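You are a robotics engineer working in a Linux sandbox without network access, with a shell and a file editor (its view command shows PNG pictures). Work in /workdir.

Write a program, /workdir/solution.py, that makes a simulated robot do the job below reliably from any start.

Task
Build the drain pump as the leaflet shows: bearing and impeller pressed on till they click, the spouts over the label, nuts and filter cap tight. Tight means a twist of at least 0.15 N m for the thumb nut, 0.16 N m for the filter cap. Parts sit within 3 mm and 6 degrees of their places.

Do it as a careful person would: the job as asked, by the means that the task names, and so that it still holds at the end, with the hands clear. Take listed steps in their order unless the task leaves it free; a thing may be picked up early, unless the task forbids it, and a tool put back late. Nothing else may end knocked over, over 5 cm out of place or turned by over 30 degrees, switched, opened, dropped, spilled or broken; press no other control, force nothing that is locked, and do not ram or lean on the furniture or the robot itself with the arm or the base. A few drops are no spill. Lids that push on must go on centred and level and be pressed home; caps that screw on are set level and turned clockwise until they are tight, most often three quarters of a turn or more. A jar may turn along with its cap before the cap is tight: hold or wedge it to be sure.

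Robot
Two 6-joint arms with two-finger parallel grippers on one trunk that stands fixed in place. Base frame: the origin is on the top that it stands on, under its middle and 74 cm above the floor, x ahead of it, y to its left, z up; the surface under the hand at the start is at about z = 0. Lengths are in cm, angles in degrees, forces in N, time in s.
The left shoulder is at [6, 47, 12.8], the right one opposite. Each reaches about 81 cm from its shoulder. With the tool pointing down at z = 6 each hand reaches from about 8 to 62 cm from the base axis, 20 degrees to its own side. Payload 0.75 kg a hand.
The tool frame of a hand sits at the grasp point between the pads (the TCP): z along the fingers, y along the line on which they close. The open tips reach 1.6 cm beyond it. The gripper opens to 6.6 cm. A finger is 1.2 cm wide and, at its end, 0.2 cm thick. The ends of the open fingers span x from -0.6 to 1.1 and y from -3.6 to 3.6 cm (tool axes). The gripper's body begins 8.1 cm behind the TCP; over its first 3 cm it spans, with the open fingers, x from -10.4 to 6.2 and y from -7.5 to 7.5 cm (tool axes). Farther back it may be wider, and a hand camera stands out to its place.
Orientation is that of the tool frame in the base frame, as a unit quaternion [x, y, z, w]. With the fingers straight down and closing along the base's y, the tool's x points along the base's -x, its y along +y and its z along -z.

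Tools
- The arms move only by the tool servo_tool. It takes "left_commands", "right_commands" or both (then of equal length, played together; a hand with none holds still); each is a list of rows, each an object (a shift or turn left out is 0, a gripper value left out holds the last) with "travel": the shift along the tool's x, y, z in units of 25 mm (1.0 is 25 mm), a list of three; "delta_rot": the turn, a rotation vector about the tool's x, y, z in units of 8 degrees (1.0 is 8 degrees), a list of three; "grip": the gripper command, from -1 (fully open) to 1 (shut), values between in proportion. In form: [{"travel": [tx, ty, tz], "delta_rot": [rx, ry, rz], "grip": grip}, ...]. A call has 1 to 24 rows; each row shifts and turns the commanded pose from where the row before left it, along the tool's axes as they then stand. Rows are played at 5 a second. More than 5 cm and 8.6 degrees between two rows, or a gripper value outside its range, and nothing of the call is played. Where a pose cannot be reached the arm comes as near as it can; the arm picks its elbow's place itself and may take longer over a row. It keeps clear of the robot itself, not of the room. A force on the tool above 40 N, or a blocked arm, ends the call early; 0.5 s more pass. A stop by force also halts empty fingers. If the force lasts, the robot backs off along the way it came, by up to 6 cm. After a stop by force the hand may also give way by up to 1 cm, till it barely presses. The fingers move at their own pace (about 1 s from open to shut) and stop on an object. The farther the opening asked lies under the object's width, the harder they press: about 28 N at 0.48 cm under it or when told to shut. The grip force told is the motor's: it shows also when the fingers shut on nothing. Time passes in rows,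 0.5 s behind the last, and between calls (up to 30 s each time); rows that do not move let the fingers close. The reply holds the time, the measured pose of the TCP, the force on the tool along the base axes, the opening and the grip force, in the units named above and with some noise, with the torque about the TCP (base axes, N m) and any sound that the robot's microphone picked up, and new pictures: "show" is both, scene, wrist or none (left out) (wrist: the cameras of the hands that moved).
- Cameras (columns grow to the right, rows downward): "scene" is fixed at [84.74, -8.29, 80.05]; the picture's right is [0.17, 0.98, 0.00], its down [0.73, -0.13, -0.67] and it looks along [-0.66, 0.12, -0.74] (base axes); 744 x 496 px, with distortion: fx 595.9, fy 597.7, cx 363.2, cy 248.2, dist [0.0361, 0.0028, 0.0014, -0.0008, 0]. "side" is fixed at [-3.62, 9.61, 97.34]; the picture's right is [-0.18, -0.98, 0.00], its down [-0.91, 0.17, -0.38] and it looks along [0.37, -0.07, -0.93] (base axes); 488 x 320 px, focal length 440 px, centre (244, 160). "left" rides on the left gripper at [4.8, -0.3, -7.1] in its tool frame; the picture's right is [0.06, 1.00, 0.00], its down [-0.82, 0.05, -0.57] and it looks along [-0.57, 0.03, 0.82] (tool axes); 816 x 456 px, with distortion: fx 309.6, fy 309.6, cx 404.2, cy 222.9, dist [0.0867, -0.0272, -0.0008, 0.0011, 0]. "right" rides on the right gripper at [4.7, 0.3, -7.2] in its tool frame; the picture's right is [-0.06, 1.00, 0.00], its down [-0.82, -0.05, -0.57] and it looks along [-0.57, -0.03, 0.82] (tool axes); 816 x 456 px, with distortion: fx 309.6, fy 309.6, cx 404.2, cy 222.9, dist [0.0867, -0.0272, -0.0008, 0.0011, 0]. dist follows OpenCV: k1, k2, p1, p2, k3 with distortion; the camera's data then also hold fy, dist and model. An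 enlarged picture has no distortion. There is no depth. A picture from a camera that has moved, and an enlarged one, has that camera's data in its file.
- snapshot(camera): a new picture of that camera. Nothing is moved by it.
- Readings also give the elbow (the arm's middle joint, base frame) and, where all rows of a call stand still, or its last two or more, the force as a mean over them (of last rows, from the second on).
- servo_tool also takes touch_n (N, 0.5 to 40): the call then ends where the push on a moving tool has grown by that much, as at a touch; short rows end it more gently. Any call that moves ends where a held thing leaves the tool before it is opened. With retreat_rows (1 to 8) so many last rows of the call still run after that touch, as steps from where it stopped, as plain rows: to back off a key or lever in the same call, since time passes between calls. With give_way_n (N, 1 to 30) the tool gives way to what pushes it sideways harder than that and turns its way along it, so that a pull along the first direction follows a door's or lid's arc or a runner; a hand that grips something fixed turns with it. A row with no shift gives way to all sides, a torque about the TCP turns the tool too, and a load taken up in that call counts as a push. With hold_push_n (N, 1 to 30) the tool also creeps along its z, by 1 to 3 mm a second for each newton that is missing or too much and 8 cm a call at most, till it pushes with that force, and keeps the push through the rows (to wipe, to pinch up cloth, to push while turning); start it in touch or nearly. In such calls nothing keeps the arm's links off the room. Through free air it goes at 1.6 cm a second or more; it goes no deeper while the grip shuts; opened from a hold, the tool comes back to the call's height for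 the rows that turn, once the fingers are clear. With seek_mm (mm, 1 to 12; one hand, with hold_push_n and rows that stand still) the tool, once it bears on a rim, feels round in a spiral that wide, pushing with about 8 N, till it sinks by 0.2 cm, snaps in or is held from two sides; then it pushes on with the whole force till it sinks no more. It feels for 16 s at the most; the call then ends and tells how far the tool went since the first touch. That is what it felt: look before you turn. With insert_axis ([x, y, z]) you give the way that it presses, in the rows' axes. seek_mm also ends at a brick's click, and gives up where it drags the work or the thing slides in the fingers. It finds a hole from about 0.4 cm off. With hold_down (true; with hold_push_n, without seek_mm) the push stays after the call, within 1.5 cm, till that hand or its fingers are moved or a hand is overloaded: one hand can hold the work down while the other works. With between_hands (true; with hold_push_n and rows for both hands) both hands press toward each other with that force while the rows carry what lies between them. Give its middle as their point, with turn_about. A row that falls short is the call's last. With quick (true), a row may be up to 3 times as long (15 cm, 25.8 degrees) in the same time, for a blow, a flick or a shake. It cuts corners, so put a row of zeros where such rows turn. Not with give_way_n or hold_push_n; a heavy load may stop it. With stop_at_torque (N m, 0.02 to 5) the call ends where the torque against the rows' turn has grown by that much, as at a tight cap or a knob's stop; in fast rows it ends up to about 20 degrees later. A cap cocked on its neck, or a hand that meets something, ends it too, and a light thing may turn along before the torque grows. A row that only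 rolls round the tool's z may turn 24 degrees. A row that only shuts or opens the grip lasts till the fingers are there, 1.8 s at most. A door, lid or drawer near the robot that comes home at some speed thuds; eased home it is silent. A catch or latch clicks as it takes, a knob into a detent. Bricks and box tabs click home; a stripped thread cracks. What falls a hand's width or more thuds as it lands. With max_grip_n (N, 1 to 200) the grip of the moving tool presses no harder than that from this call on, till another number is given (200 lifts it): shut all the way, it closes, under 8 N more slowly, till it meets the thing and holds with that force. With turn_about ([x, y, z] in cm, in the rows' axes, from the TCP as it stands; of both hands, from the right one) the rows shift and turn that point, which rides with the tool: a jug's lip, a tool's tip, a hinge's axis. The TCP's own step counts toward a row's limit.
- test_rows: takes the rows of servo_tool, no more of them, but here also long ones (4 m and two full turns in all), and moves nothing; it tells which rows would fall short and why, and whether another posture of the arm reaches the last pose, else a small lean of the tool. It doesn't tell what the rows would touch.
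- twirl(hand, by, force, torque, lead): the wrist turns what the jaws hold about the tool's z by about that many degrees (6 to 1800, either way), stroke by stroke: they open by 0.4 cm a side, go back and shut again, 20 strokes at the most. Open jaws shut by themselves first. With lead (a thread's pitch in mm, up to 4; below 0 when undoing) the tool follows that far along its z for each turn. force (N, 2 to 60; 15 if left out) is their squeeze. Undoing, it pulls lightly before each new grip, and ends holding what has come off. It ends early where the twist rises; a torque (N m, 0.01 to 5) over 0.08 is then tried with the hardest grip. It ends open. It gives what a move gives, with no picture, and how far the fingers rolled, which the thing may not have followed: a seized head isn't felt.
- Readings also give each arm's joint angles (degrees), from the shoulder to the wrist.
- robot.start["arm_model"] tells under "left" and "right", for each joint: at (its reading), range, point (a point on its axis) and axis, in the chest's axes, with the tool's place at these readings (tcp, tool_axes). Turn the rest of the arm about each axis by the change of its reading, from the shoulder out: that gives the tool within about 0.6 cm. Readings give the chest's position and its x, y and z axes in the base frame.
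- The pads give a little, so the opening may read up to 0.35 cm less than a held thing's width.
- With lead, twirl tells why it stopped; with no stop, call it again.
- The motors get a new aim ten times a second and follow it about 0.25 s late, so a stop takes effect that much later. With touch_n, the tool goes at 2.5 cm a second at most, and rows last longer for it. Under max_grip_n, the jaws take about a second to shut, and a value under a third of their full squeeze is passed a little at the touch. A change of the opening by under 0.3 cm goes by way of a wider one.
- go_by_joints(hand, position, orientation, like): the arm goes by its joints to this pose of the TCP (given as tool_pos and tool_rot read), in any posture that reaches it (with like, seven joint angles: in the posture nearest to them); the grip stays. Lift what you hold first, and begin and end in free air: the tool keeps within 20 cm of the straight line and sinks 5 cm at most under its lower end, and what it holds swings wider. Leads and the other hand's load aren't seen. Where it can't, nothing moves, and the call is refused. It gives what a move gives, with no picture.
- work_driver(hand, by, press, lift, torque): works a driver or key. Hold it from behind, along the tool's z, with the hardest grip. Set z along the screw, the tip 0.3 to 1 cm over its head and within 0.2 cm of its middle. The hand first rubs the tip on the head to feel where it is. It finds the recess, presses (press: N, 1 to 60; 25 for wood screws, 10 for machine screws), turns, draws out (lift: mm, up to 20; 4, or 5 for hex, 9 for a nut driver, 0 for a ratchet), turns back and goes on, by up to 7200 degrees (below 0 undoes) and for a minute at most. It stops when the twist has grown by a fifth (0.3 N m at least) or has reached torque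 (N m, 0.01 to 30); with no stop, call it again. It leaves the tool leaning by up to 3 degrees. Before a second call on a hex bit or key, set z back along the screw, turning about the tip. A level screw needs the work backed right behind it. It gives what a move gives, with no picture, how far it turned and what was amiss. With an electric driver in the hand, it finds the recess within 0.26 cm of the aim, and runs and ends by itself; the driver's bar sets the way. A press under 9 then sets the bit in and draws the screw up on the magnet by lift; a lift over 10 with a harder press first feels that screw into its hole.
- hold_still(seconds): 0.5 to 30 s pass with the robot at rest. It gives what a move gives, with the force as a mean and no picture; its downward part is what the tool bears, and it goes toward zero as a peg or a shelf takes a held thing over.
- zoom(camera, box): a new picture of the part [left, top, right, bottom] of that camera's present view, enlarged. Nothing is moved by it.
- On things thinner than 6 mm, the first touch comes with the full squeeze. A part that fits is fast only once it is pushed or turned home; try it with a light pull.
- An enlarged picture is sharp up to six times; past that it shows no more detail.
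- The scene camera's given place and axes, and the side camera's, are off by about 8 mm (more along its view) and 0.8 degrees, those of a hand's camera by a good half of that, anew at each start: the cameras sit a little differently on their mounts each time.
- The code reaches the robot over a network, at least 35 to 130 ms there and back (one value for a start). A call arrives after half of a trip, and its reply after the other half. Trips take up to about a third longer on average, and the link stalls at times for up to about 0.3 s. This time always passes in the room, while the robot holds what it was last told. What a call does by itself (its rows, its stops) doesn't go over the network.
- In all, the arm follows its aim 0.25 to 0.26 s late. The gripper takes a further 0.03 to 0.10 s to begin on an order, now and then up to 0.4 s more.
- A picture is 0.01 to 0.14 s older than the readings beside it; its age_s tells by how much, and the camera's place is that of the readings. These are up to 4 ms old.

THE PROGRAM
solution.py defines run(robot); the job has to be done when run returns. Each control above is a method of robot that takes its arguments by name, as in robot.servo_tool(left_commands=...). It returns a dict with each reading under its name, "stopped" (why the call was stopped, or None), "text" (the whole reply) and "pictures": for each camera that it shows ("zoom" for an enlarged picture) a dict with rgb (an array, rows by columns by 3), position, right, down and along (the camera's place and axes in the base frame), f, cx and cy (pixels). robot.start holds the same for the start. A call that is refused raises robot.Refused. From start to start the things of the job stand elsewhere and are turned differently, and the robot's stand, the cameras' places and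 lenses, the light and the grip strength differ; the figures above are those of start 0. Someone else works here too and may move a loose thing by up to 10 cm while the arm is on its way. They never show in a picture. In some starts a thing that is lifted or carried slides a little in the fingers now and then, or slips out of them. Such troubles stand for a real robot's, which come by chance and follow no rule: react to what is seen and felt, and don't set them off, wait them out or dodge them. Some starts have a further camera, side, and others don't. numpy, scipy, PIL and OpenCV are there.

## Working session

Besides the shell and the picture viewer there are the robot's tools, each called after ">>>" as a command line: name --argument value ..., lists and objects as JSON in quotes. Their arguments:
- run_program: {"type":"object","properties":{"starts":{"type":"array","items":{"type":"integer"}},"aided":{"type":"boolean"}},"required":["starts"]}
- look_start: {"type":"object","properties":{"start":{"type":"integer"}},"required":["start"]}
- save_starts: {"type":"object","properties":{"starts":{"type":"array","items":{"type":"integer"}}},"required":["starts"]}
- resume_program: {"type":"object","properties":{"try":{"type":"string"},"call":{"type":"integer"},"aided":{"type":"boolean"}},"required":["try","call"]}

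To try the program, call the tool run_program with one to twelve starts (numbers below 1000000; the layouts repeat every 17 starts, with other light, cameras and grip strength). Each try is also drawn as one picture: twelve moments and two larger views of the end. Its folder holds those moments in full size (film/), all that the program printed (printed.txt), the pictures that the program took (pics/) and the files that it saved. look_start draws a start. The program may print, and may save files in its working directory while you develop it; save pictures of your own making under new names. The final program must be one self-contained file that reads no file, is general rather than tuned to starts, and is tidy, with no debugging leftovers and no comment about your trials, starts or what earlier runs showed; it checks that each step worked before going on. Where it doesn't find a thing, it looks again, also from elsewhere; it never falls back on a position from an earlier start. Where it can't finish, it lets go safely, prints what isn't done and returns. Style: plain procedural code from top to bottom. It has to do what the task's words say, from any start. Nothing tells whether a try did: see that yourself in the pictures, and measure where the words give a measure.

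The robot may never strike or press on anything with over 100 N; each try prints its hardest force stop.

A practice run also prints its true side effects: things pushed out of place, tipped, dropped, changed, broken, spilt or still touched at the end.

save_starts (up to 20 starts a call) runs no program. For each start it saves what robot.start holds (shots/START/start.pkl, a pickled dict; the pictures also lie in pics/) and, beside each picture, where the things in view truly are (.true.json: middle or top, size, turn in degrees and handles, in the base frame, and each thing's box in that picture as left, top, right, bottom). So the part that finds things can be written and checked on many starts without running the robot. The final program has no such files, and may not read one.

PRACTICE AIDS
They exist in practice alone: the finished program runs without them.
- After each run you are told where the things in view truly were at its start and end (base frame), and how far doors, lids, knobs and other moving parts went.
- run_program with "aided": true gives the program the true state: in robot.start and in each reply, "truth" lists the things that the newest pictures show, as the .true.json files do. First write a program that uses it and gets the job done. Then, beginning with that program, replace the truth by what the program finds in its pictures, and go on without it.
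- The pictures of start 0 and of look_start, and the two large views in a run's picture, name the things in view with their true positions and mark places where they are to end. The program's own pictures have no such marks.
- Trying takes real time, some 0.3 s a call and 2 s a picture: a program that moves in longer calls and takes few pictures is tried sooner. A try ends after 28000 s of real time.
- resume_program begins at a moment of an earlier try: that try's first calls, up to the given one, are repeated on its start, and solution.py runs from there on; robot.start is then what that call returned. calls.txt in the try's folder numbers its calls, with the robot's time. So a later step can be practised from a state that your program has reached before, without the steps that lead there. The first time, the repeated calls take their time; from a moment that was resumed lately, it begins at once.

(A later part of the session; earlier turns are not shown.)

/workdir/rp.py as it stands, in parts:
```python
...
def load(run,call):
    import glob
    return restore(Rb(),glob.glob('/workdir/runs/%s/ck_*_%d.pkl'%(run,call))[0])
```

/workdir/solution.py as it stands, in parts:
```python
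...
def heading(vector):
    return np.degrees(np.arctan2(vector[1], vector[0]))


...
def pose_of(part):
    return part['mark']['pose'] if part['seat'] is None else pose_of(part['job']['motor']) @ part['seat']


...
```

>>> run_program --starts '[51,52,53,54,55,56,57,58,59,60,61,62]'

```text
start 51: the program ran to its end; ended at 1061 s after 636 calls; force stops 0; side effects: none; picture: runs/025_start51/film.png
truly, at the start (base frame, cm): pump motor middle [27.2, 5.6, 5.6], turned 97.0 degrees; magnet rotor middle [27.6, 18.1, 4.0], turned -60.0 degrees; seal ring middle [34.3, 19.2, 2.0], turned -89.0 degrees; pump housing middle [40.6, -14.3, 4.7], turned -84.0 degrees; fluff filter middle [16.7, 34.2, 3.5], turned 163.0 degrees; brass bearing middle [34.7, 26.0, 1.5], turned 25.0 degrees; impeller middle [41.0, 19.5, 1.7], turned 29.0 degrees; thumb nut middle [22.3, -32.2, 1.7], turned 97.0 degrees; thumb nut middle [37.9, -3.2, 1.7], turned 132.0 degrees; thumb nut middle [16.9, -24.1, 1.7], turned 46.0 degrees; filter cap middle [24.1, -7.9, 2.9], turned -147.0 degrees; drain pump kit board middle [43.1, 0.8, 0.9], turned -89.0 degrees; leaflet middle [60.2, 1.1, 14.2], turned -89.0 degrees
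truly, at the end (base frame, cm): pump motor middle [23.1, 0.1, 5.6], turned 122.0 degrees; magnet rotor middle [24.1, 0.7, 4.6], turned -103.0 degrees; seal ring middle [24.0, 0.6, 5.8], turned 161.0 degrees; pump housing middle [24.1, 0.7, 9.3], turned 122.0 degrees; fluff filter middle [24.1, 0.5, 11.5], turned 122.0 degrees; brass bearing middle [24.1, 0.7, 5.8], turned 24.0 degrees; impeller middle [24.1, 0.7, 7.2], turned -44.0 degrees; thumb nut middle [23.9, 6.3, 9.7], turned 104.0 degrees; thumb nut middle [29.0, -2.0, 9.7], turned 58.0 degrees; thumb nut middle [19.3, -2.3, 9.7], turned 2.0 degrees; filter cap middle [24.1, 0.6, 13.8], turned -156.0 degrees

start 52: the program ran to its end; ended at 987 s after 613 calls; force stops 0; side effects: none; picture: runs/025_start52/film.png
truly, at the start (base frame, cm): pump motor middle [38.3, 6.5, 5.6], turned 145.0 degrees; magnet rotor middle [16.1, -1.7, 4.0], turned 35.0 degrees; seal ring middle [32.4, 21.6, 2.0], turned -89.0 degrees; pump housing middle [41.6, -28.7, 4.7], turned -73.0 degrees; fluff filter middle [40.3, 19.7, 3.5], turned -120.0 degrees; brass bearing middle [24.3, 11.4, 1.5], turned -61.0 degrees; impeller middle [25.2, 40.2, 1.7], turned -139.0 degrees; thumb nut middle [14.9, -17.4, 1.7], turned 71.0 degrees; thumb nut middle [18.5, 3.7, 1.7], turned -100.0 degrees; thumb nut middle [38.2, -8.7, 1.7], turned -124.0 degrees; filter cap middle [24.4, -32.3, 2.9], turned -105.0 degrees; drain pump kit board middle [41.2, 3.2, 0.9], turned -89.0 degrees; leaflet middle [58.3, 3.6, 14.2], turned -89.0 degrees
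truly, at the end (base frame, cm): pump motor middle [28.0, 0.2, 5.6], turned -113.0 degrees; magnet rotor middle [27.0, 0.6, 4.6], turned 30.0 degrees; seal ring middle [27.0, 0.6, 5.8], turned -128.0 degrees; pump housing middle [27.0, 0.6, 9.3], turned -114.0 degrees; fluff filter middle [27.1, 0.5, 11.5], turned -68.0 degrees; brass bearing middle [27.0, 0.6, 5.8], turned -89.0 degrees; impeller middle [27.0, 0.6, 7.2], turned 141.0 degrees; thumb nut middle [32.1, -1.6, 9.7], turned -13.0 degrees; thumb nut middle [26.3, 6.1, 9.7], turned -126.0 degrees; thumb nut middle [22.5, -2.8, 9.7], turned -170.0 degrees; filter cap middle [27.0, 0.6, 13.8], turned -92.0 degrees

start 53: the program ran to its end; ended at 1198 s after 650 calls; force stops 0; side effects: none; picture: runs/025_start53/film.png
truly, at the start (base frame, cm): pump motor middle [18.3, -0.6, 5.6], turned -109.0 degrees; magnet rotor middle [40.4, 17.0, 4.0], turned 112.0 degrees; seal ring middle [33.2, 16.1, 2.0], turned -90.0 degrees; pump housing middle [36.8, -22.9, 4.7], turned -90.0 degrees; fluff filter middle [43.6, 25.3, 3.5], turned 160.0 degrees; brass bearing middle [15.6, 18.5, 1.5], turned 149.0 degrees; impeller middle [35.6, 8.9, 1.7], turned 113.0 degrees; thumb nut middle [18.9, 13.8, 1.7], turned -91.0 degrees; thumb nut middle [41.0, -3.4, 1.7], turned -147.0 degrees; thumb nut middle [35.1, -35.3, 1.7], turned -126.0 degrees; filter cap middle [16.6, -26.4, 2.9], turned -179.0 degrees; drain pump kit board middle [41.5, -2.5, 0.9], turned -90.0 degrees; leaflet middle [58.6, -2.6, 14.2], turned -90.0 degrees
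truly, at the end (base frame, cm): pump motor middle [27.1, -1.2, 5.6], turned -115.0 degrees; magnet rotor middle [26.2, -0.7, 4.6], turned 84.0 degrees; seal ring middle [26.2, -0.7, 5.8], turned -133.0 degrees; pump housing middle [26.1, -0.7, 9.3], turned -115.0 degrees; fluff filter middle [26.2, -0.8, 11.5], turned 109.0 degrees; brass bearing middle [26.1, -0.7, 5.8], turned 107.0 degrees; impeller middle [26.2, -0.7, 7.2], turned 49.0 degrees; thumb nut middle [25.7, 4.8, 9.7], turned -178.0 degrees; thumb nut middle [31.2, -3.1, 9.7], turned 157.0 degrees; thumb nut middle [21.6, -3.9, 9.7], turned -115.0 degrees; filter cap middle [26.2, -0.8, 13.8], turned -167.0 degrees

start 54: the program ran to its end; ended at 1052 s after 620 calls; force stops 0; side effects: none; picture: runs/025_start54/film.png
truly, at the start (base frame, cm): pump motor middle [36.7, -6.2, 5.6], turned 154.0 degrees; magnet rotor middle [23.2, -10.2, 4.0], turned 135.0 degrees; seal ring middle [33.0, 13.7, 2.0], turned -92.0 degrees; pump housing middle [35.4, -25.4, 4.7], turned -92.0 degrees; fluff filter middle [22.7, 0.5, 3.5], turned 41.0 degrees; brass bearing middle [43.2, 15.2, 1.5], turned 152.0 degrees; impeller middle [40.2, 27.2, 1.7], turned -110.0 degrees; thumb nut middle [34.1, 6.6, 1.7], turned -89.0 degrees; thumb nut middle [14.9, -33.1, 1.7], turned -125.0 degrees; thumb nut middle [31.8, -37.1, 1.7], turned 100.0 degrees; filter cap middle [38.6, -36.7, 2.9], turned 7.0 degrees; drain pump kit board middle [40.8, -5.1, 0.9], turned -92.0 degrees; leaflet middle [57.8, -5.8, 14.2], turned -92.0 degrees
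truly, at the end (base frame, cm): pump motor middle [23.6, 0.8, 5.6], turned 157.0 degrees; magnet rotor middle [24.1, 1.9, 4.6], turned 138.0 degrees; seal ring middle [24.1, 1.9, 5.8], turned -102.0 degrees; pump housing middle [24.0, 1.9, 9.3], turned 157.0 degrees; fluff filter middle [23.9, 2.0, 11.5], turned 67.0 degrees; brass bearing middle [24.1, 1.9, 5.8], turned 81.0 degrees; impeller middle [24.1, 1.9, 7.2], turned -126.0 degrees; thumb nut middle [20.7, 6.3, 9.7], turned -158.0 degrees; thumb nut middle [29.6, 2.5, 9.7], turned 149.0 degrees; thumb nut middle [21.9, -3.3, 9.7], turned 123.0 degrees; filter cap middle [24.0, 1.9, 13.8], turned 60.0 degrees; drain pump kit board middle [40.8, -5.1, 0.9], turned -92.0 degrees

start 55: the program ran to its end; ended at 1538 s after 532 calls; force stops 0; side effects: none; picture: runs/025_start55/film.png
truly, at the start (base frame, cm): pump motor middle [40.1, 14.1, 5.6], turned -101.0 degrees; magnet rotor middle [30.2, 45.9, 4.0], turned 87.0 degrees; seal ring middle [32.7, 26.5, 2.0], turned -88.0 degrees; pump housing middle [38.5, -7.9, 4.7], turned -19.0 degrees; fluff filter middle [21.2, 44.8, 3.5], turned -138.0 degrees; brass bearing middle [36.8, 33.4, 1.5], turned 2.0 degrees; impeller middle [17.1, 19.5, 1.7], turned -68.0 degrees; thumb nut middle [21.0, 12.5, 1.7], turned 5.0 degrees; thumb nut middle [27.4, -24.6, 1.7], turned -151.0 degrees; thumb nut middle [20.0, 1.0, 1.7], turned 73.0 degrees; filter cap middle [35.5, -30.9, 2.9], turned -110.0 degrees; drain pump kit board middle [41.9, 8.4, 0.9], turned -88.0 degrees; leaflet middle [59.0, 9.1, 14.2], turned -88.0 degrees
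truly, at the end (base frame, cm): pump motor middle [33.6, -2.7, 5.6], turned 171.0 degrees; magnet rotor middle [33.8, -1.7, 4.6], turned -55.0 degrees; seal ring middle [33.7, -1.6, 5.8], turned 136.0 degrees; pump housing middle [37.3, -8.4, 5.6], turned -62.0 degrees; fluff filter middle [21.2, 44.8, 3.5], turned -138.0 degrees; brass bearing middle [33.8, -1.7, 5.8], turned -154.0 degrees; impeller middle [33.8, -1.7, 7.2], turned 155.0 degrees; thumb nut middle [21.0, 12.5, 1.7], turned 5.0 degrees; thumb nut middle [28.4, -31.9, 1.7], turned -150.0 degrees; thumb nut middle [28.6, 16.8, 1.7], turned 132.0 degrees; filter cap middle [30.4, -28.5, 2.9], turned -113.0 degrees
Stopped because the motor is nowhere to be seen. Not done: housing, nut, nut, nut, filter, cap.

start 56: the program ran to its end; ended at 1019 s after 598 calls; force stops 0; side effects: none; picture: runs/025_start56/film.png
truly, at the start (base frame, cm): pump motor middle [38.8, 1.5, 5.6], turned -176.0 degrees; magnet rotor middle [27.4, 6.0, 4.0], turned -38.0 degrees; seal ring middle [34.2, 20.3, 2.0], turned -92.0 degrees; pump housing middle [17.9, -10.2, 4.7], turned -101.0 degrees; fluff filter middle [28.5, 12.6, 3.5], turned 121.0 degrees; brass bearing middle [14.6, 4.5, 1.2], turned -94.0 degrees; impeller middle [25.8, 27.7, 1.7], turned -107.0 degrees; thumb nut middle [17.1, 9.8, 1.7], turned -151.0 degrees; thumb nut middle [15.4, -25.1, 1.7], turned -130.0 degrees; thumb nut middle [31.1, -18.2, 1.7], turned -150.0 degrees; filter cap middle [42.6, -14.3, 2.9], turned -60.0 degrees; drain pump kit board middle [42.1, 1.6, 0.9], turned -92.0 degrees; leaflet middle [59.2, 1.0, 14.2], turned -92.0 degrees
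truly, at the end (base frame, cm): pump motor middle [24.7, -0.7, 5.6], turned 118.0 degrees; magnet rotor middle [25.6, -0.1, 4.6], turned -83.0 degrees; seal ring middle [25.6, -0.2, 5.8], turned -139.0 degrees; pump housing middle [25.7, -0.1, 9.3], turned 118.0 degrees; fluff filter middle [25.7, -0.2, 11.5], turned 118.0 degrees; brass bearing middle [25.6, -0.1, 5.8], turned -86.0 degrees; impeller middle [25.6, -0.1, 7.2], turned -137.0 degrees; thumb nut middle [25.8, 5.4, 9.7], turned 176.0 degrees; thumb nut middle [20.7, -2.8, 9.7], turned -175.0 degrees; thumb nut middle [30.4, -3.1, 9.7], turned 137.0 degrees; filter cap middle [25.6, -0.1, 13.8], turned -56.0 degrees

start 57: the program ran to its end; ended at 1242 s after 705 calls; force stops 0; side effects: none; picture: runs/025_start57/film.png
truly, at the start (base frame, cm): pump motor middle [37.4, 1.5, 5.6], turned 93.0 degrees; magnet rotor middle [24.6, 24.6, 4.0], turned 103.0 degrees; seal ring middle [34.7, 13.5, 2.0], turned -90.0 degrees; pump housing middle [19.0, -5.8, 4.7], turned -179.0 degrees; fluff filter middle [12.1, 11.1, 1.9], turned 86.0 degrees; brass bearing middle [35.5, 21.1, 1.5], turned -34.0 degrees; impeller middle [15.3, 18.8, 1.4], turned 121.0 degrees; thumb nut middle [21.6, 11.8, 1.7], turned -111.0 degrees; thumb nut middle [28.6, -41.0, 1.7], turned -3.0 degrees; thumb nut middle [45.2, -15.0, 1.7], turned -77.0 degrees; filter cap middle [36.7, -15.6, 2.9], turned -33.0 degrees; drain pump kit board middle [43.2, -5.0, 0.9], turned -90.0 degrees; leaflet middle [60.3, -5.0, 14.2], turned -90.0 degrees
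truly, at the end (base frame, cm): pump motor middle [25.0, 0.3, 5.6], turned 111.0 degrees; magnet rotor middle [26.0, 0.7, 4.6], turned 35.0 degrees; seal ring middle [26.0, 0.7, 5.8], turned -139.0 degrees; pump housing middle [26.1, 0.7, 9.3], turned 111.0 degrees; fluff filter middle [26.1, 0.6, 11.5], turned 110.0 degrees; brass bearing middle [26.0, 0.7, 5.8], turned -51.0 degrees; impeller middle [26.0, 0.7, 7.2], turned -144.0 degrees; thumb nut middle [20.8, -1.3, 9.7], turned -147.0 degrees; thumb nut middle [26.9, 6.3, 9.7], turned 16.0 degrees; thumb nut middle [30.4, -2.8, 9.7], turned -163.0 degrees; filter cap middle [26.0, 0.6, 13.8], turned -13.0 degrees

start 58: the program ran to its end; ended at 907 s after 543 calls; force stops 0; side effects: none; picture: runs/025_start58/film.png
truly, at the start (base frame, cm): pump motor middle [23.8, -3.5, 5.6], turned -166.0 degrees; magnet rotor middle [24.9, -22.1, 4.0], turned -50.0 degrees; seal ring middle [34.1, 14.8, 2.0], turned -91.0 degrees; pump housing middle [37.4, -24.3, 4.7], turned -91.0 degrees; fluff filter middle [29.3, 30.8, 3.5], turned 5.0 degrees; brass bearing middle [25.8, 23.4, 1.5], turned 54.0 degrees; impeller middle [18.1, 24.1, 1.7], turned 129.0 degrees; thumb nut middle [26.8, -42.6, 1.7], turned -94.0 degrees; thumb nut middle [40.6, 3.8, 1.7], turned -9.0 degrees; thumb nut middle [36.1, -15.0, 1.7], turned -113.0 degrees; filter cap middle [18.1, -35.8, 2.9], turned 109.0 degrees; drain pump kit board middle [42.3, -3.8, 0.9], turned -91.0 degrees; leaflet middle [59.4, -4.1, 14.2], turned -91.0 degrees
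truly, at the end (base frame, cm): pump motor middle [23.1, 0.5, 5.6], turned 150.0 degrees; magnet rotor middle [23.7, 1.5, 4.6], turned -45.0 degrees; seal ring middle [23.7, 1.5, 5.8], turned -107.0 degrees; pump housing middle [23.7, 1.6, 9.3], turned 150.0 degrees; fluff filter middle [23.7, 1.6, 11.5], turned -75.0 degrees; brass bearing middle [23.7, 1.5, 5.8], turned -30.0 degrees; impeller middle [23.7, 1.5, 7.2], turned 135.0 degrees; thumb nut middle [29.3, 1.5, 9.7], turned -93.0 degrees; thumb nut middle [20.9, 6.3, 9.7], turned -53.0 degrees; thumb nut middle [20.9, -3.4, 9.7], turned -129.0 degrees; filter cap middle [23.7, 1.5, 13.8], turned 130.0 degrees

start 59: the program ran to its end; ended at 1082 s after 610 calls; force stops 0; side effects: none; picture: runs/025_start59/film.png
truly, at the start (base frame, cm): pump motor middle [21.8, -10.8, 5.6], turned 180.0 degrees; magnet rotor middle [30.4, 3.3, 4.0], turned -1.0 degrees; seal ring middle [32.1, 11.1, 2.0], turned -87.0 degrees; pump housing middle [31.6, -37.2, 4.7], turned 18.0 degrees; fluff filter middle [34.6, 26.9, 3.5], turned -150.0 degrees; brass bearing middle [26.2, 24.3, 1.5], turned -114.0 degrees; impeller middle [43.7, 1.6, 1.7], turned -86.0 degrees; thumb nut middle [43.6, -34.3, 1.7], turned 56.0 degrees; thumb nut middle [19.7, -23.1, 1.7], turned -69.0 degrees; thumb nut middle [14.8, -32.6, 1.0], turned 137.0 degrees; filter cap middle [40.3, -13.8, 2.9], turned -110.0 degrees; drain pump kit board middle [41.5, -7.0, 0.9], turned -87.0 degrees; leaflet middle [58.6, -6.1, 14.2], turned -87.0 degrees
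truly, at the end (base frame, cm): pump motor middle [24.0, -0.9, 5.6], turned 161.0 degrees; magnet rotor middle [24.4, 0.2, 4.6], turned -8.0 degrees; seal ring middle [24.4, 0.2, 5.8], turned -71.0 degrees; pump housing middle [24.4, 0.3, 9.3], turned 161.0 degrees; fluff filter middle [24.4, 0.3, 11.5], turned 102.0 degrees; brass bearing middle [24.4, 0.1, 5.8], turned -175.0 degrees; thumb nut middle [22.6, -5.2, 9.7], turned 89.0 degrees; thumb nut middle [29.9, 1.2, 9.7], turned -109.0 degrees; thumb nut middle [20.7, 4.3, 9.7], turned 179.0 degrees; filter cap middle [24.4, 0.2, 13.8], turned -73.0 degrees; drain pump kit board middle [41.6, -6.9, 0.9], turned -87.0 degrees

start 60: the program ran to its end; ended at 1124 s after 590 calls; force stops 0; side effects: none; picture: runs/025_start60/film.png
truly, at the start (base frame, cm): pump motor middle [13.0, -22.9, 5.3], turned 53.0 degrees; magnet rotor middle [34.6, -14.3, 4.0], turned -58.0 degrees; seal ring middle [34.4, 15.8, 2.0], turned -90.0 degrees; pump housing middle [38.3, -23.2, 4.7], turned -90.0 degrees; fluff filter middle [39.4, 6.1, 3.5], turned -81.0 degrees; brass bearing middle [34.5, 36.0, 1.5], turned 119.0 degrees; impeller middle [46.7, 0.1, 1.7], turned -13.0 degrees; thumb nut middle [28.4, 10.2, 1.7], turned 5.0 degrees; thumb nut middle [19.1, 2.4, 1.7], turned -112.0 degrees; thumb nut middle [25.8, -14.5, 1.7], turned -164.0 degrees; filter cap middle [37.0, -33.6, 2.9], turned -175.0 degrees; drain pump kit board middle [42.9, -2.7, 0.9], turned -90.0 degrees; leaflet middle [60.0, -2.7, 14.2], turned -90.0 degrees
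truly, at the end (base frame, cm): pump motor middle [22.4, 1.5, 5.6], turned 125.0 degrees; magnet rotor middle [23.3, 2.1, 4.6], turned -31.0 degrees; seal ring middle [23.3, 2.2, 5.8], turned -122.0 degrees; pump housing middle [23.3, 2.2, 9.3], turned 125.0 degrees; fluff filter middle [23.3, 2.1, 11.5], turned -55.0 degrees; brass bearing middle [23.3, 2.1, 5.8], turned 89.0 degrees; impeller middle [23.3, 2.1, 7.2], turned 6.0 degrees; thumb nut middle [18.7, -1.1, 9.7], turned -84.0 degrees; thumb nut middle [22.8, 7.7, 9.7], turned -136.0 degrees; thumb nut middle [28.3, -0.3, 9.7], turned 128.0 degrees; filter cap middle [23.3, 2.2, 13.8], turned -138.0 degrees

start 61: the program ran to its end; ended at 950 s after 569 calls; force stops 0; side effects: none; picture: runs/025_start61/film.png
truly, at the start (base frame, cm): pump motor middle [18.9, -22.5, 5.6], turned -43.0 degrees; magnet rotor middle [43.7, -4.1, 4.0], turned 3.0 degrees; seal ring middle [32.2, 14.1, 2.0], turned -90.0 degrees; pump housing middle [38.6, -18.8, 4.7], turned 90.0 degrees; fluff filter middle [37.9, 33.6, 3.5], turned -115.0 degrees; brass bearing middle [34.3, 25.0, 1.5], turned -30.0 degrees; impeller middle [24.1, 13.3, 1.7], turned -48.0 degrees; thumb nut middle [16.3, -2.5, 1.7], turned 94.0 degrees; thumb nut middle [23.6, -10.9, 1.7], turned 109.0 degrees; thumb nut middle [36.6, -30.3, 1.7], turned 130.0 degrees; filter cap middle [26.9, -39.8, 2.9], turned -125.0 degrees; drain pump kit board middle [40.6, -4.5, 0.9], turned -90.0 degrees; leaflet middle [57.6, -4.6, 14.2], turned -90.0 degrees
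truly, at the end (base frame, cm): pump motor middle [25.9, 0.7, 5.6], turned -81.0 degrees; magnet rotor middle [24.8, 0.6, 4.6], turned -52.0 degrees; seal ring middle [24.8, 0.6, 5.8], turned -32.0 degrees; pump housing middle [24.7, 0.6, 9.3], turned -81.0 degrees; fluff filter middle [24.8, 0.6, 11.5], turned 99.0 degrees; brass bearing middle [24.8, 0.6, 5.8], turned -64.0 degrees; impeller middle [24.8, 0.6, 7.2], turned -36.0 degrees; thumb nut middle [21.3, 4.9, 9.7], turned 79.0 degrees; thumb nut middle [30.4, 1.5, 9.7], turned 149.0 degrees; thumb nut middle [22.9, -4.7, 9.7], turned 126.0 degrees; filter cap middle [24.8, 0.6, 13.8], turned -73.0 degrees

start 62: the program ran to its end; ended at 996 s after 592 calls; force stops 0; side effects: none; picture: runs/025_start62/film.png
truly, at the start (base frame, cm): pump motor middle [30.2, 5.3, 5.6], turned -17.0 degrees; magnet rotor middle [16.1, 24.9, 4.0], turned 22.0 degrees; seal ring middle [33.5, 19.9, 2.0], turned -90.0 degrees; pump housing middle [35.2, -38.0, 4.7], turned -86.0 degrees; fluff filter middle [43.3, 19.5, 3.5], turned -10.0 degrees; brass bearing middle [16.7, -0.4, 1.5], turned 28.0 degrees; impeller middle [36.4, 39.2, 1.7], turned 167.0 degrees; thumb nut middle [34.1, -6.8, 1.7], turned 9.0 degrees; thumb nut middle [42.1, -27.4, 1.7], turned 175.0 degrees; thumb nut middle [39.8, -8.6, 1.7], turned -60.0 degrees; filter cap middle [16.1, -25.8, 2.9], turned 115.0 degrees; drain pump kit board middle [41.9, 1.4, 0.9], turned -90.0 degrees; leaflet middle [59.0, 1.2, 14.2], turned -90.0 degrees
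truly, at the end (base frame, cm): pump motor middle [26.5, -2.6, 5.6], turned -113.0 degrees; magnet rotor middle [25.4, -2.2, 4.6], turned 32.0 degrees; seal ring middle [25.4, -2.1, 5.8], turned -138.0 degrees; pump housing middle [25.4, -2.1, 9.3], turned -113.0 degrees; fluff filter middle [25.5, -2.0, 11.5], turned -68.0 degrees; brass bearing middle [25.4, -2.2, 5.8], turned -78.0 degrees; impeller middle [25.4, -2.2, 7.2], turned 156.0 degrees; thumb nut middle [21.0, -5.5, 9.7], turned -15.0 degrees; thumb nut middle [30.6, -4.4, 9.7], turned 135.0 degrees; thumb nut middle [24.8, 3.4, 9.7], turned -46.0 degrees; filter cap middle [25.5, -2.1, 13.8], turned 120.0 degrees
```

```bash
cd /workdir && cat nl.sh && grep -n "CHECKPOINT\|LOSE\|RELOCATE\|MISSED\|FIT " runs/025_start55/log.txt | cut -c1-170; echo; grep -n "MISFIT\|LOSE\|snap" runs/025_start59/log.txt | cut -c1-170
```

```text
#!/bin/sh
# nl.sh RUN from_call to_call : compact log
awk -v a=$2 -v b=${3:-99999} '{n=substr($1,2)+0; if(n>=a&&n<=b)print}' runs/$1/log.txt | sed 's/ gf [0-9.]*//; s/servo_tool stopped//; s/; the commanded pose is now the measured one//; s/np.float64//g; s/array//g; s/ q \[.* \([-0-9.]*\) *\]$/ q6 \1/; s/  */ /g' | grep -v "TRUTH [a-z]" | cut -c1-${W:-190}
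73:[63 68s] CHECKPOINT motor real 149 cpu 17
75:[63 68s] RELOCATE nut left 0.50 lean 0.00 tool tilt 0.01 to 0
91:[83 96s] RELOCATE motor left 0.53 lean 0.00 tool tilt 0.05 to 0
104:[100 120s] CHECKPOINT rotor real 234 cpu 23
105:[100 120s] FIT rotor left lean 0.00
121:[123 152s] MISFIT rotor felt True seen (array([-0.05, -0.01, -0.02]), np.float64(0.2))
122:[123 152s] CHECKPOINT bearing real 276 cpu 25
123:[123 152s] FIT bearing left lean 0.00
155:[168 207s] MISFIT bearing felt True seen (array([-0.02, -0.  ,  0.05]), np.float64(0.2))
156:[168 207s] CHECKPOINT impeller real 362 cpu 29
157:[168 207s] FIT impeller left lean 0.00
174:[191 243s] MISFIT impeller felt True seen (array([-0.03, -0.03, -0.05]), np.float64(0.3))
175:[191 243s] CHECKPOINT ring real 411 cpu 32
176:[191 243s] FIT ring left lean 0.00
195:[217 285s] MISFIT ring felt True seen (array([-0.02, -0.09, -0.  ]), np.float64(0.1))
196:[217 285s] CHECKPOINT housing real 476 cpu 34
197:[217 285s] FIT housing right lean 0.00
208:[230 306s] LOSE motor [23.32 -0.14  0.9 ]
285:[336 627s] LOSE motor [ 29.9  -23.68   1.32]
332:[386 775s] LOSE filter [18 -8]
333:[386 775s] LOSE cap [18 -8]
334:[386 775s] LOSE collar [18 -8]
335:[386 775s] LOSE nut [18 -8]
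336:[386 775s] LOSE nut [18 -8]
337:[386 775s] LOSE nut [18 -8]
343:[391 816s] LOSE cap [ 29.07 -20.25   5.16]
369:[411 878s] LOSE nut [10.47 16.93  1.91]
377:[424 923s] LOSE motor [ 28.63 -22.58   1.17]
383:[430 936s] LOSE cap [ 30.93 -21.11   3.35]
392:[438 948s] LOSE nut [22.52 12.97  0.9 ]
401:[445 957s] LOSE nut [22.54 13.02  0.9 ]
408:[452 1003s] LOSE motor [ 31.35 -21.32   0.94]
416:[459 1050s] LOSE nut [ 29.07 -12.41   4.08]
439:[480 1173s] LOSE cap [52.33 27.29  3.27]
453:[493 1274s] LOSE motor [ 36.55 -18.72   0.97]
472:[511 1392s] LOSE nut [32.98 27.03 -0.83]

66:[58 53s] LOSE nut [ 31.38 -32.21   0.46]
81:[80 96s] LOSE nut [ 19.76 -23.1    1.05]
89:[87 105s] LOSE nut [ 31.67 -32.02   0.82]
143:[154 212s] MISFIT rotor felt True seen (array([ 0.12, -0.04,  0.27]), np.float64(0.5))
154:[170 235s]    ! servo_tool None ['heard: snap']
158:[175 239s] MISFIT bearing felt True seen (array([ 0.  , -0.01,  0.02]), np.float64(0.3))
169:[195 266s]    ! servo_tool None ['heard: snap']
173:[200 271s] MISFIT impeller felt True seen (array([ 0.01, -0.03, -0.01]), np.float64(0.2))
189:[221 298s] MISFIT ring felt True seen (array([ 0.01,  0.  , -0.05]), np.float64(1.3))
203:[242 330s] MISFIT housing felt True seen (array([-0.09, -0.02,  0.04]), np.float64(0.1))
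219:[262 371s] MISFIT nut felt True seen (array([-0.01,  0.07,  0.11]), np.float64(0.8))
294:[345 543s] MISFIT nut felt True seen (array([0.12, 0.  , 0.05]), np.float64(0.3))
385:[449 758s] MISFIT nut felt True seen (array([-0.06, -0.09,  0.11]), np.float64(0.6))
469:[548 961s] MISFIT filter felt True seen (array([-0.14,  0.09, -0.32]), np.float64(0.6))
484:[572 996s] MISFIT cap felt True seen (array([ 0.02, -0.02, -0.03]), np.float64(0.6))
```

View /workdir/runs/025_start55/film.png

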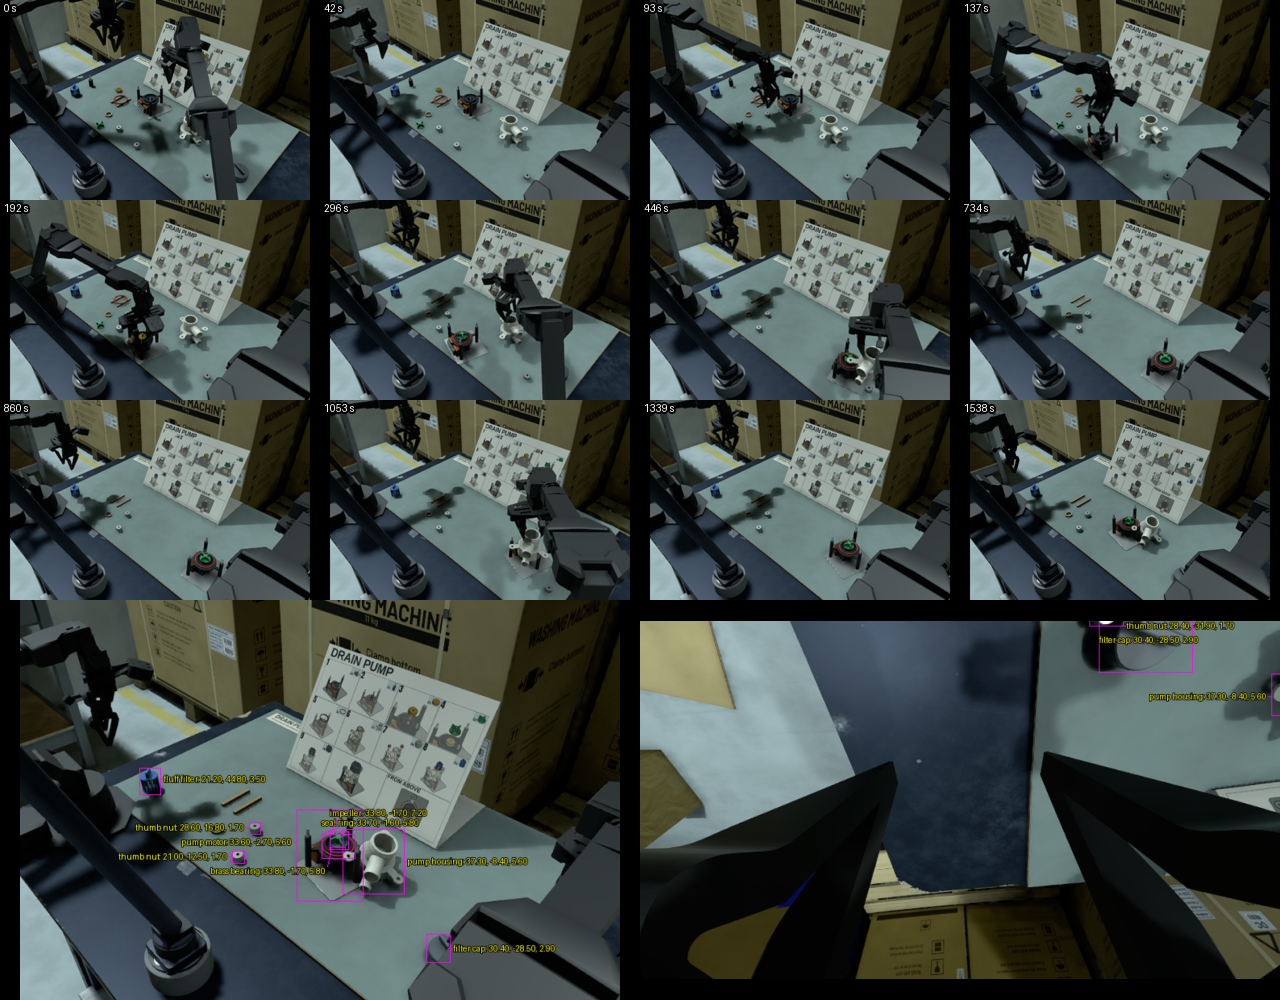

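```bash
cd /workdir && W=200 ./nl.sh 025_start55 210 345
```

```text
[210 279s] ! in row 3 (left hand): it sank and bears again, or is held from two sides ['the left tool went since the first touch: [-0.06, 0.13, -0.66]']
[210 279s] sought -0.78 left [23.19 0.03 5.52] axis [ 0.46 -0.36] gap 5.99 F [0.1, -1.7, 1.7] T [0.08, 0.06, -0.04] q6 -6.7
[211 281s] pressed 0.03 left [23.24 0.02 5.51] axis [ 0.28 -0.22] gap 5.99 F [-0.6, 1.0, 6.8] T [0.25, -0.24, 0.04] q6 -6.7
[215 285s] #099 rough motor s=0.71 p=0.72 n=599 [23.3 -0.12 0.89] tilt 0.0 d [ 0.05 -0.15 0. -0.01 -0.01 -1.04]
[216 285s] rivals 0.73
[216 285s] #100 motor s=0.71 p=0.73 n=595 [23.32 -0.14 0.91] tilt 0.0 d [ 0.08 -0.17 0.01 0.02 -0.01 -0.97]
[217 285s] #101 fitted ring s=0.83 p=0.84 n=179 [23.24 -0.1 5.49] tilt 0.1 d [-0.08 0.04 -0. -0.02 0.15 -0. ]
[217 285s] MISFIT ring felt True seen (([-0.02, -0.09, -0. ]), (0.1))
[217 285s] CHECKPOINT housing real 476 cpu 34
[217 285s] FIT housing right lean 0.00
[220 294s] #102 housing s=0.82 p=0.84 n=473 [37.04 -6.25 0.95] tilt 0.1 d [-0. 0.02 0.05 0.08 0.08 0.05]
[222 298s] down [37.09 -6.22 6.9 ] right [37.1 -6.26 6.82] axis [-0.15 0. ] gap 6.59 F [2.3, 2.5, 3.2] T [-0.07, 0.06, -0.08] q6 -50.3
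[223 300s] shut right [37.15 -6.23 6.71] axis [-0.23 -0.09] gap 4.88 F [-0.9, -0.4, 2.4] T [0.15, -0.11, -0.06] q6 -50.4
[226 306s] #103 held housing s=0.72 p=0.73 n=411 [23.53 0.07 9.29] tilt 1.2 d [ 0.11 0.04 0.03 0.19 -0.3 -0.16]
[227 306s] #104 rough motor s=0.17 p=0.13 n=137 [26.25 -1.12 0.81] tilt 0.9 d [ 2.93 -0.98 -0.09 0.71 -0.56 -3.26]
[228 306s] rivals 0.10
[228 306s] #105 motor s=0.25 p=0.10 n=88 [26.98 -0.03 0.76] tilt 2.3 d [ 3.66 0.11 -0.14 -0.68 -2.17 0.23]
[229 306s] #106 rough motor s=0.08 p=0.03 n=82 [29.86 1.82 0.45] tilt 0.9 d [ 6.54 1.95 -0.45 0.77 0.46 -32.47]
[230 306s] rivals 0.05
[230 306s] #107 motor s=0.13 p=0.05 n=86 [29.44 0.92 0.47] tilt 1.6 d [ 6.12 1.06 -0.43 1.62 0.01 -28.74]
[230 306s] LOSE motor [23.32 -0.14 0.9 ]
[232 316s] VISIT left [23.32 -0.14 1.9 ] [21.18 11.82 16.91]
[238 316s] #108 cell 23 0 0
[238 316s] #109 cell 23 -5 0
[238 316s] #110 cell 23 5 0
[238 316s] #111 cell 33 -5 0
[238 316s] #112 cell 33 15 0
[238 316s] #113 cell 43 15 0
[239 334s] VISIT left [33. 5. 1.9] [27.07 15.26 17.61]
[242 334s] #114 cell 33 5 0
[242 334s] #115 cell 13 5 0
[242 334s] #116 cell 43 25 0
[253 374s] VISIT left [13. -5. 1.6] [15.11 6.92 17.29]
[255 374s] #117 cell 13 -5 0
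[255 374s] #118 cell 13 -15 0
[257 387s] VISIT right [ 23. -15. 1.9] [ 20.71 -26.92 17.13]
[258 387s] #119 cell 23 -15 0
[260 396s] VISIT left [23. 15. 1.9] [20.95 26.93 17.27]
[263 396s] #120 cell 23 15 0
[263 396s] #121 cell 23 25 0
[263 396s] #122 cell 13 25 0
[265 409s] VISIT right [ 33. -15. 1.9] [ 26.94 -25.68 17.3 ]
[266 409s] #123 cell 33 -15 0
[268 419s] VISIT left [13. 15. 1.6] [11.04 26.98 17.11]
[269 419s] #124 cell 13 15 0
[270 425s] VISIT left [43. -5. 1.9] [37.04 5.32 17.44]
[273 425s] #125 cell 43 -5 0
[273 425s] #126 cell 43 5 0
[273 425s] #127 cell 43 -15 0
[275 440s] VISIT right [ 23. -25. 1.9] [ 19.44 -31.27 17.3 ]
[276 440s] #128 cell 23 -25 0
[277 446s] VISIT right [ 33. -25. 1.9] [ 27.5 -29.6 17.5]
[279 446s] #129 cell 33 -25 0
[279 446s] #130 cell 43 -45 0
[280 456s] VISIT right [ 13. -25. 1.6] [ 14.38 -31.94 17.6 ]
[281 456s] #131 cell 13 -25 0
[283 468s] VISIT left [33. 25. 1.9] [27.28 35.2 17.55]
[286 468s] #132 cell 33 25 0
[286 468s] #133 cell 33 35 0
[286 468s] #134 cell 43 45 0
[288 483s] VISIT right [ 43. -25. 1.9] [ 33.79 -32.92 17.3 ]
[289 483s] #135 cell 43 -25 0
[290 489s] VISIT right [ 23. -35. 1.9] [ 16.06 -34.99 17.88]
[291 489s] #136 cell 23 -35 0
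[293 496s] VISIT left [23. 35. 1.9] [17.59 39.44 17.59]
[295 496s] #137 cell 23 35 0
[295 496s] #138 cell 23 45 0
[296 505s] VISIT right [ 33. -35. 1.9] [ 27.71 -39.55 17.8 ]
[297 505s] #139 cell 33 -35 0
[298 512s] VISIT right [ 13. -35. 1.6] [ 22.12 -42.65 17.63]
[299 512s] #140 cell 13 -35 0
[300 520s] VISIT left [13. 35. 1.6] [19.13 45.29 17.34]
[301 520s] #141 cell 13 35 0
[302 527s] VISIT right [ 43. -35. 1.9] [ 31.77 -39.15 17.24]
[303 527s] #142 cell 43 -35 0
[304 536s] VISIT left [43. 35. 1.9] [31.56 39.1 17.36]
[306 536s] #143 cell 43 35 0
[306 536s] #144 cell 33 45 0
[307 546s] VISIT right [ 23. -45. 1.9] [ 21.77 -51.68 17.54]
[308 546s] #145 cell 23 -45 0
[309 553s] VISIT right [ 33. -45. 1.9] [ 26.31 -47.49 17.3 ]
[310 553s] #146 cell 33 -45 0
[311 559s] VISIT left [33. 8. 1.9] [27. 18.78 17.38]
[319 559s] #147 cell 33 8 0
[319 559s] #148 cell 33 5 0
[319 559s] #149 cell 33 15 0
[319 559s] #150 cell 43 5 0
[319 559s] #151 cell 23 15 0
[319 559s] #152 cell 33 -5 0
[319 559s] #153 cell 43 25 0
[319 559s] #154 cell 13 5 0
[320 583s] VISIT left [23. 5. 1.9] [20.9 16.68 17.75]
[323 583s] #155 cell 23 5 0
[323 583s] #156 cell 23 -5 0
[323 583s] #157 cell 13 15 0
[333 583s] #158 lead motor s=0.43 p=0.41 n=1021 [ 29.9 -23.68 1.32] tilt 3.9
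[335 627s] VISIT right [ 29.64 -23.63 4.55] [ 23.37 -34.21 18.3 ]
[336 627s] LOSE motor [ 29.9 -23.68 1.32]
[338 636s] VISIT left [43. 15. 1.9] [33.76 22.94 17.32]
[340 636s] #159 cell 43 15 0
[340 636s] #160 cell 43 35 0
[341 643s] VISIT left [43. -5. 1.9] [37.18 5.27 17.62]
[343 643s] #161 cell 43 -5 0
[343 643s] #162 cell 43 -15 0
[344 650s] VISIT left [33. 25. 1.9] [27.7 29.71 17.6 ]
```

```bash
cd /workdir && C=3 S=.6 python tv.py 025_start55 103 104 106 108 109 111 117 118 119 123 128 129
```

```text
(no output)
```

View /workdir/pics/m.png

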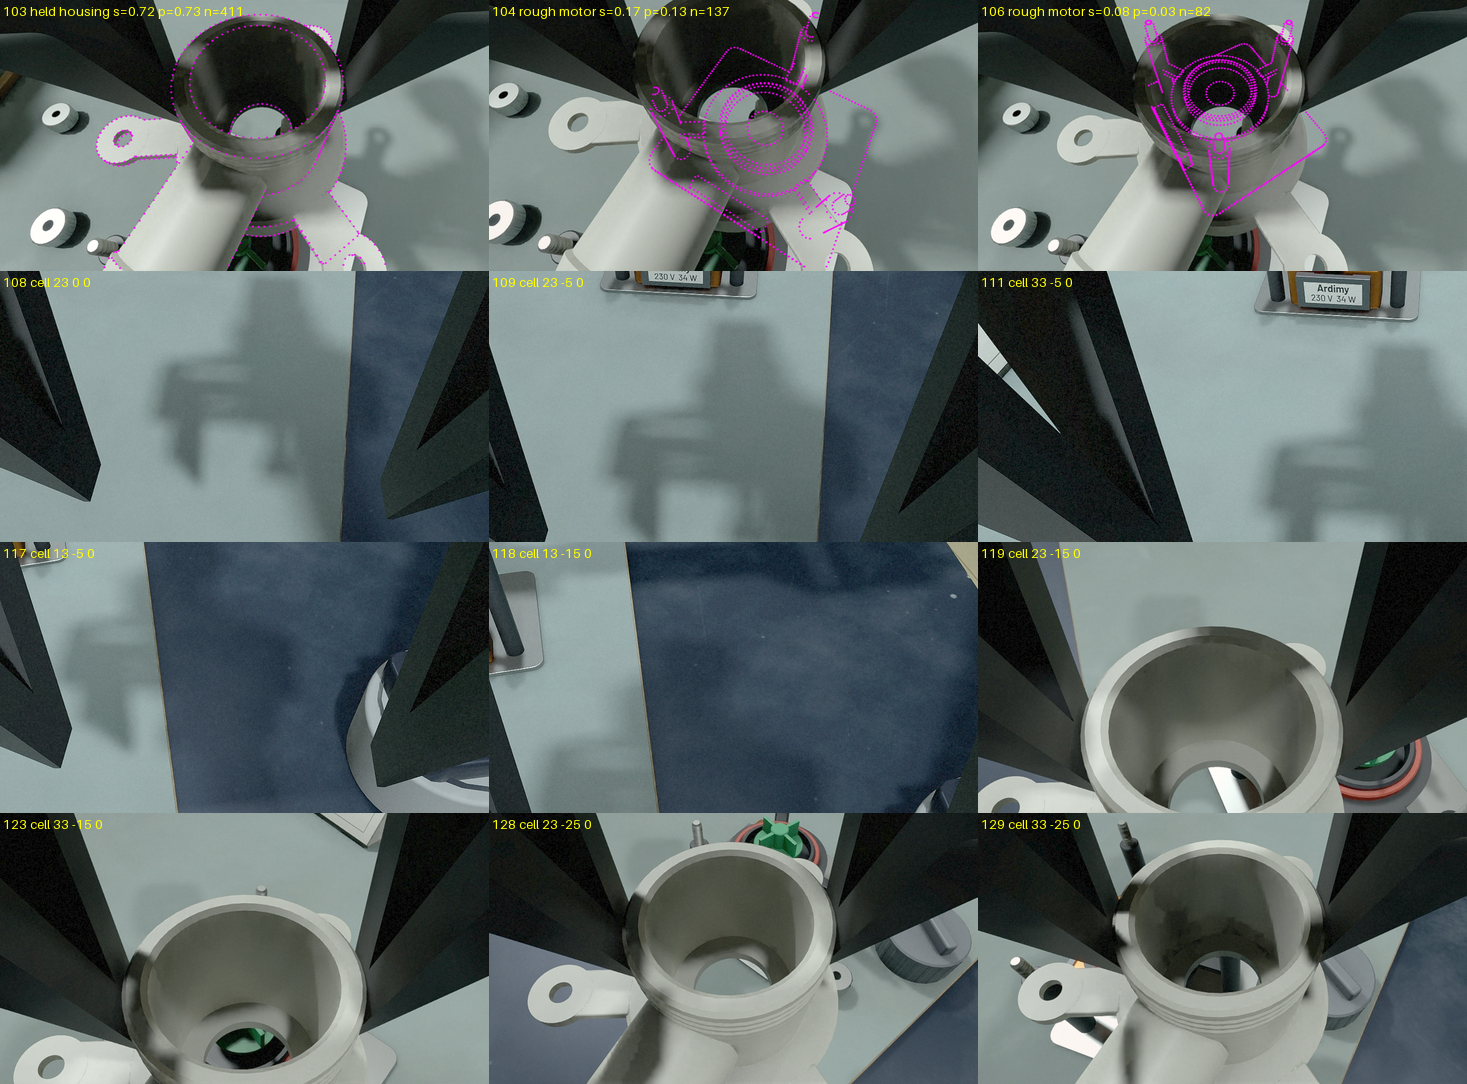

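```bash
cd /workdir && ls runs/025_start55 runs/025_start55/film; sed -n '217,234p' runs/025_start55/calls.txt | cut -c1-260; cat mv.py | head -30
```

```text
runs/025_start55:
calls.txt
ck_bearing_123.pkl
ck_housing_217.pkl
ck_impeller_168.pkl
ck_motor_63.pkl
ck_ring_191.pkl
ck_rotor_100.pkl
film
film.png
log.txt
pics
printed.txt
solution.py
tr
trace.pkl

runs/025_start55/film:
00_0s.png
01_42s.png
02_93s.png
03_137s.png
04_192s.png
05_296s.png
06_446s.png
07_734s.png
08_860s.png
09_1053s.png
10_1339s.png
11_1538s.png
217 286.2 s zoom
218 290.2 s servo_tool
219 294.4 s servo_tool
220 294.6 s zoom
221 296.2 s servo_tool
222 297.9 s servo_tool
223 299.7 s servo_tool
224 301.2 s servo_tool
225 306.5 s servo_tool
226 306.6 s zoom
227 307.2 s zoom
228 307.7 s zoom
229 308.1 s zoom
230 309.0 s zoom
231 312.8 s servo_tool
232 316.4 s servo_tool
233 316.6 s zoom
234 316.8 s zoom
import sys,re,glob,numpy as np
# mv.py BATCH...: motor track: jumps > 1.2 cm between accepted sightings, LOSE events of checked parts
for d in sorted(sum((glob.glob('runs/%s_start*'%b) for b in sys.argv[1:]),[])):
    last=None; out=[]; stage=''; first=None
    for l in open(d+'/log.txt'):
        if 'CHECKPOINT' in l: stage=l.split()[3]
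        m=re.search(r'^\[(\d+) .*#\d+ motor s=([\d.]+) n=\d+ \[(.*?)\]',l)
        if m and float(m[2])>.5:
            p=np.array([float(x) for x in m[3].split()])[:2]
            if last is not None and np.linalg.norm(p-last)>1.2: out.append('%s@%s %s->%s'%(stage,m[1],last.round(0),p.round(0)))
            last=p
    print(d[5:],*out,'end',last)
```

```bash
cd /workdir && python -c "
from PIL import Image
a=[Image.open('runs/025_start55/film/'+n) for n in ('04_192s.png','05_296s.png')]
print(a[0].size)
w,h=a[0].size
m=Image.new('RGB',(w*2,h)); m.paste(a[0],(0,0)); m.paste(a[1],(w,0)); m.save('pics/m.png')"
cat > /tmp/q1.py <<'EOF'
import pickle,numpy as np
S={}; exec(compile(open('/workdir/solution.py').read(),'s','exec'),S); globals().update({k:v for k,v in S.items() if not k.startswith('__')})
job,_,_=pickle.load(open('runs/025_start55/ck_housing_217.pkl','rb'))
for p in job['parts']: print(p['kind'],pose_of(p)[:3,3],heading(pose_of(p)[:3,0]))
EOF
python /tmp/q1.py
```

```text
(640, 400)
motor [23.32 -0.14  0.9 ] -105.59764270874544
housing [37.05 -6.27  0.9 ] -17.016838505152517
ring [23.32 -0.14  5.49] -105.59764270874544
filter [22.2  45.25  0.91] 42.79873519049613
impeller [23.32 -0.14  6.4 ] -105.59764270874544
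bearing [23.32 -0.14  5.15] -105.59764270874544
cap [ 34.67 -29.48   0.9 ] 71.7397546769251
collar [24.73 23.09  0.93] 0.05406929297386155
rotor [23.32 -0.14  1.5 ] -105.59764270874544
nut [22.51 12.93  0.88] 1.9019191125880874
nut [30.08 17.35  0.89] 68.38453300383654
nut [ 26.49 -23.46   0.9 ] 6.574507614198408
```

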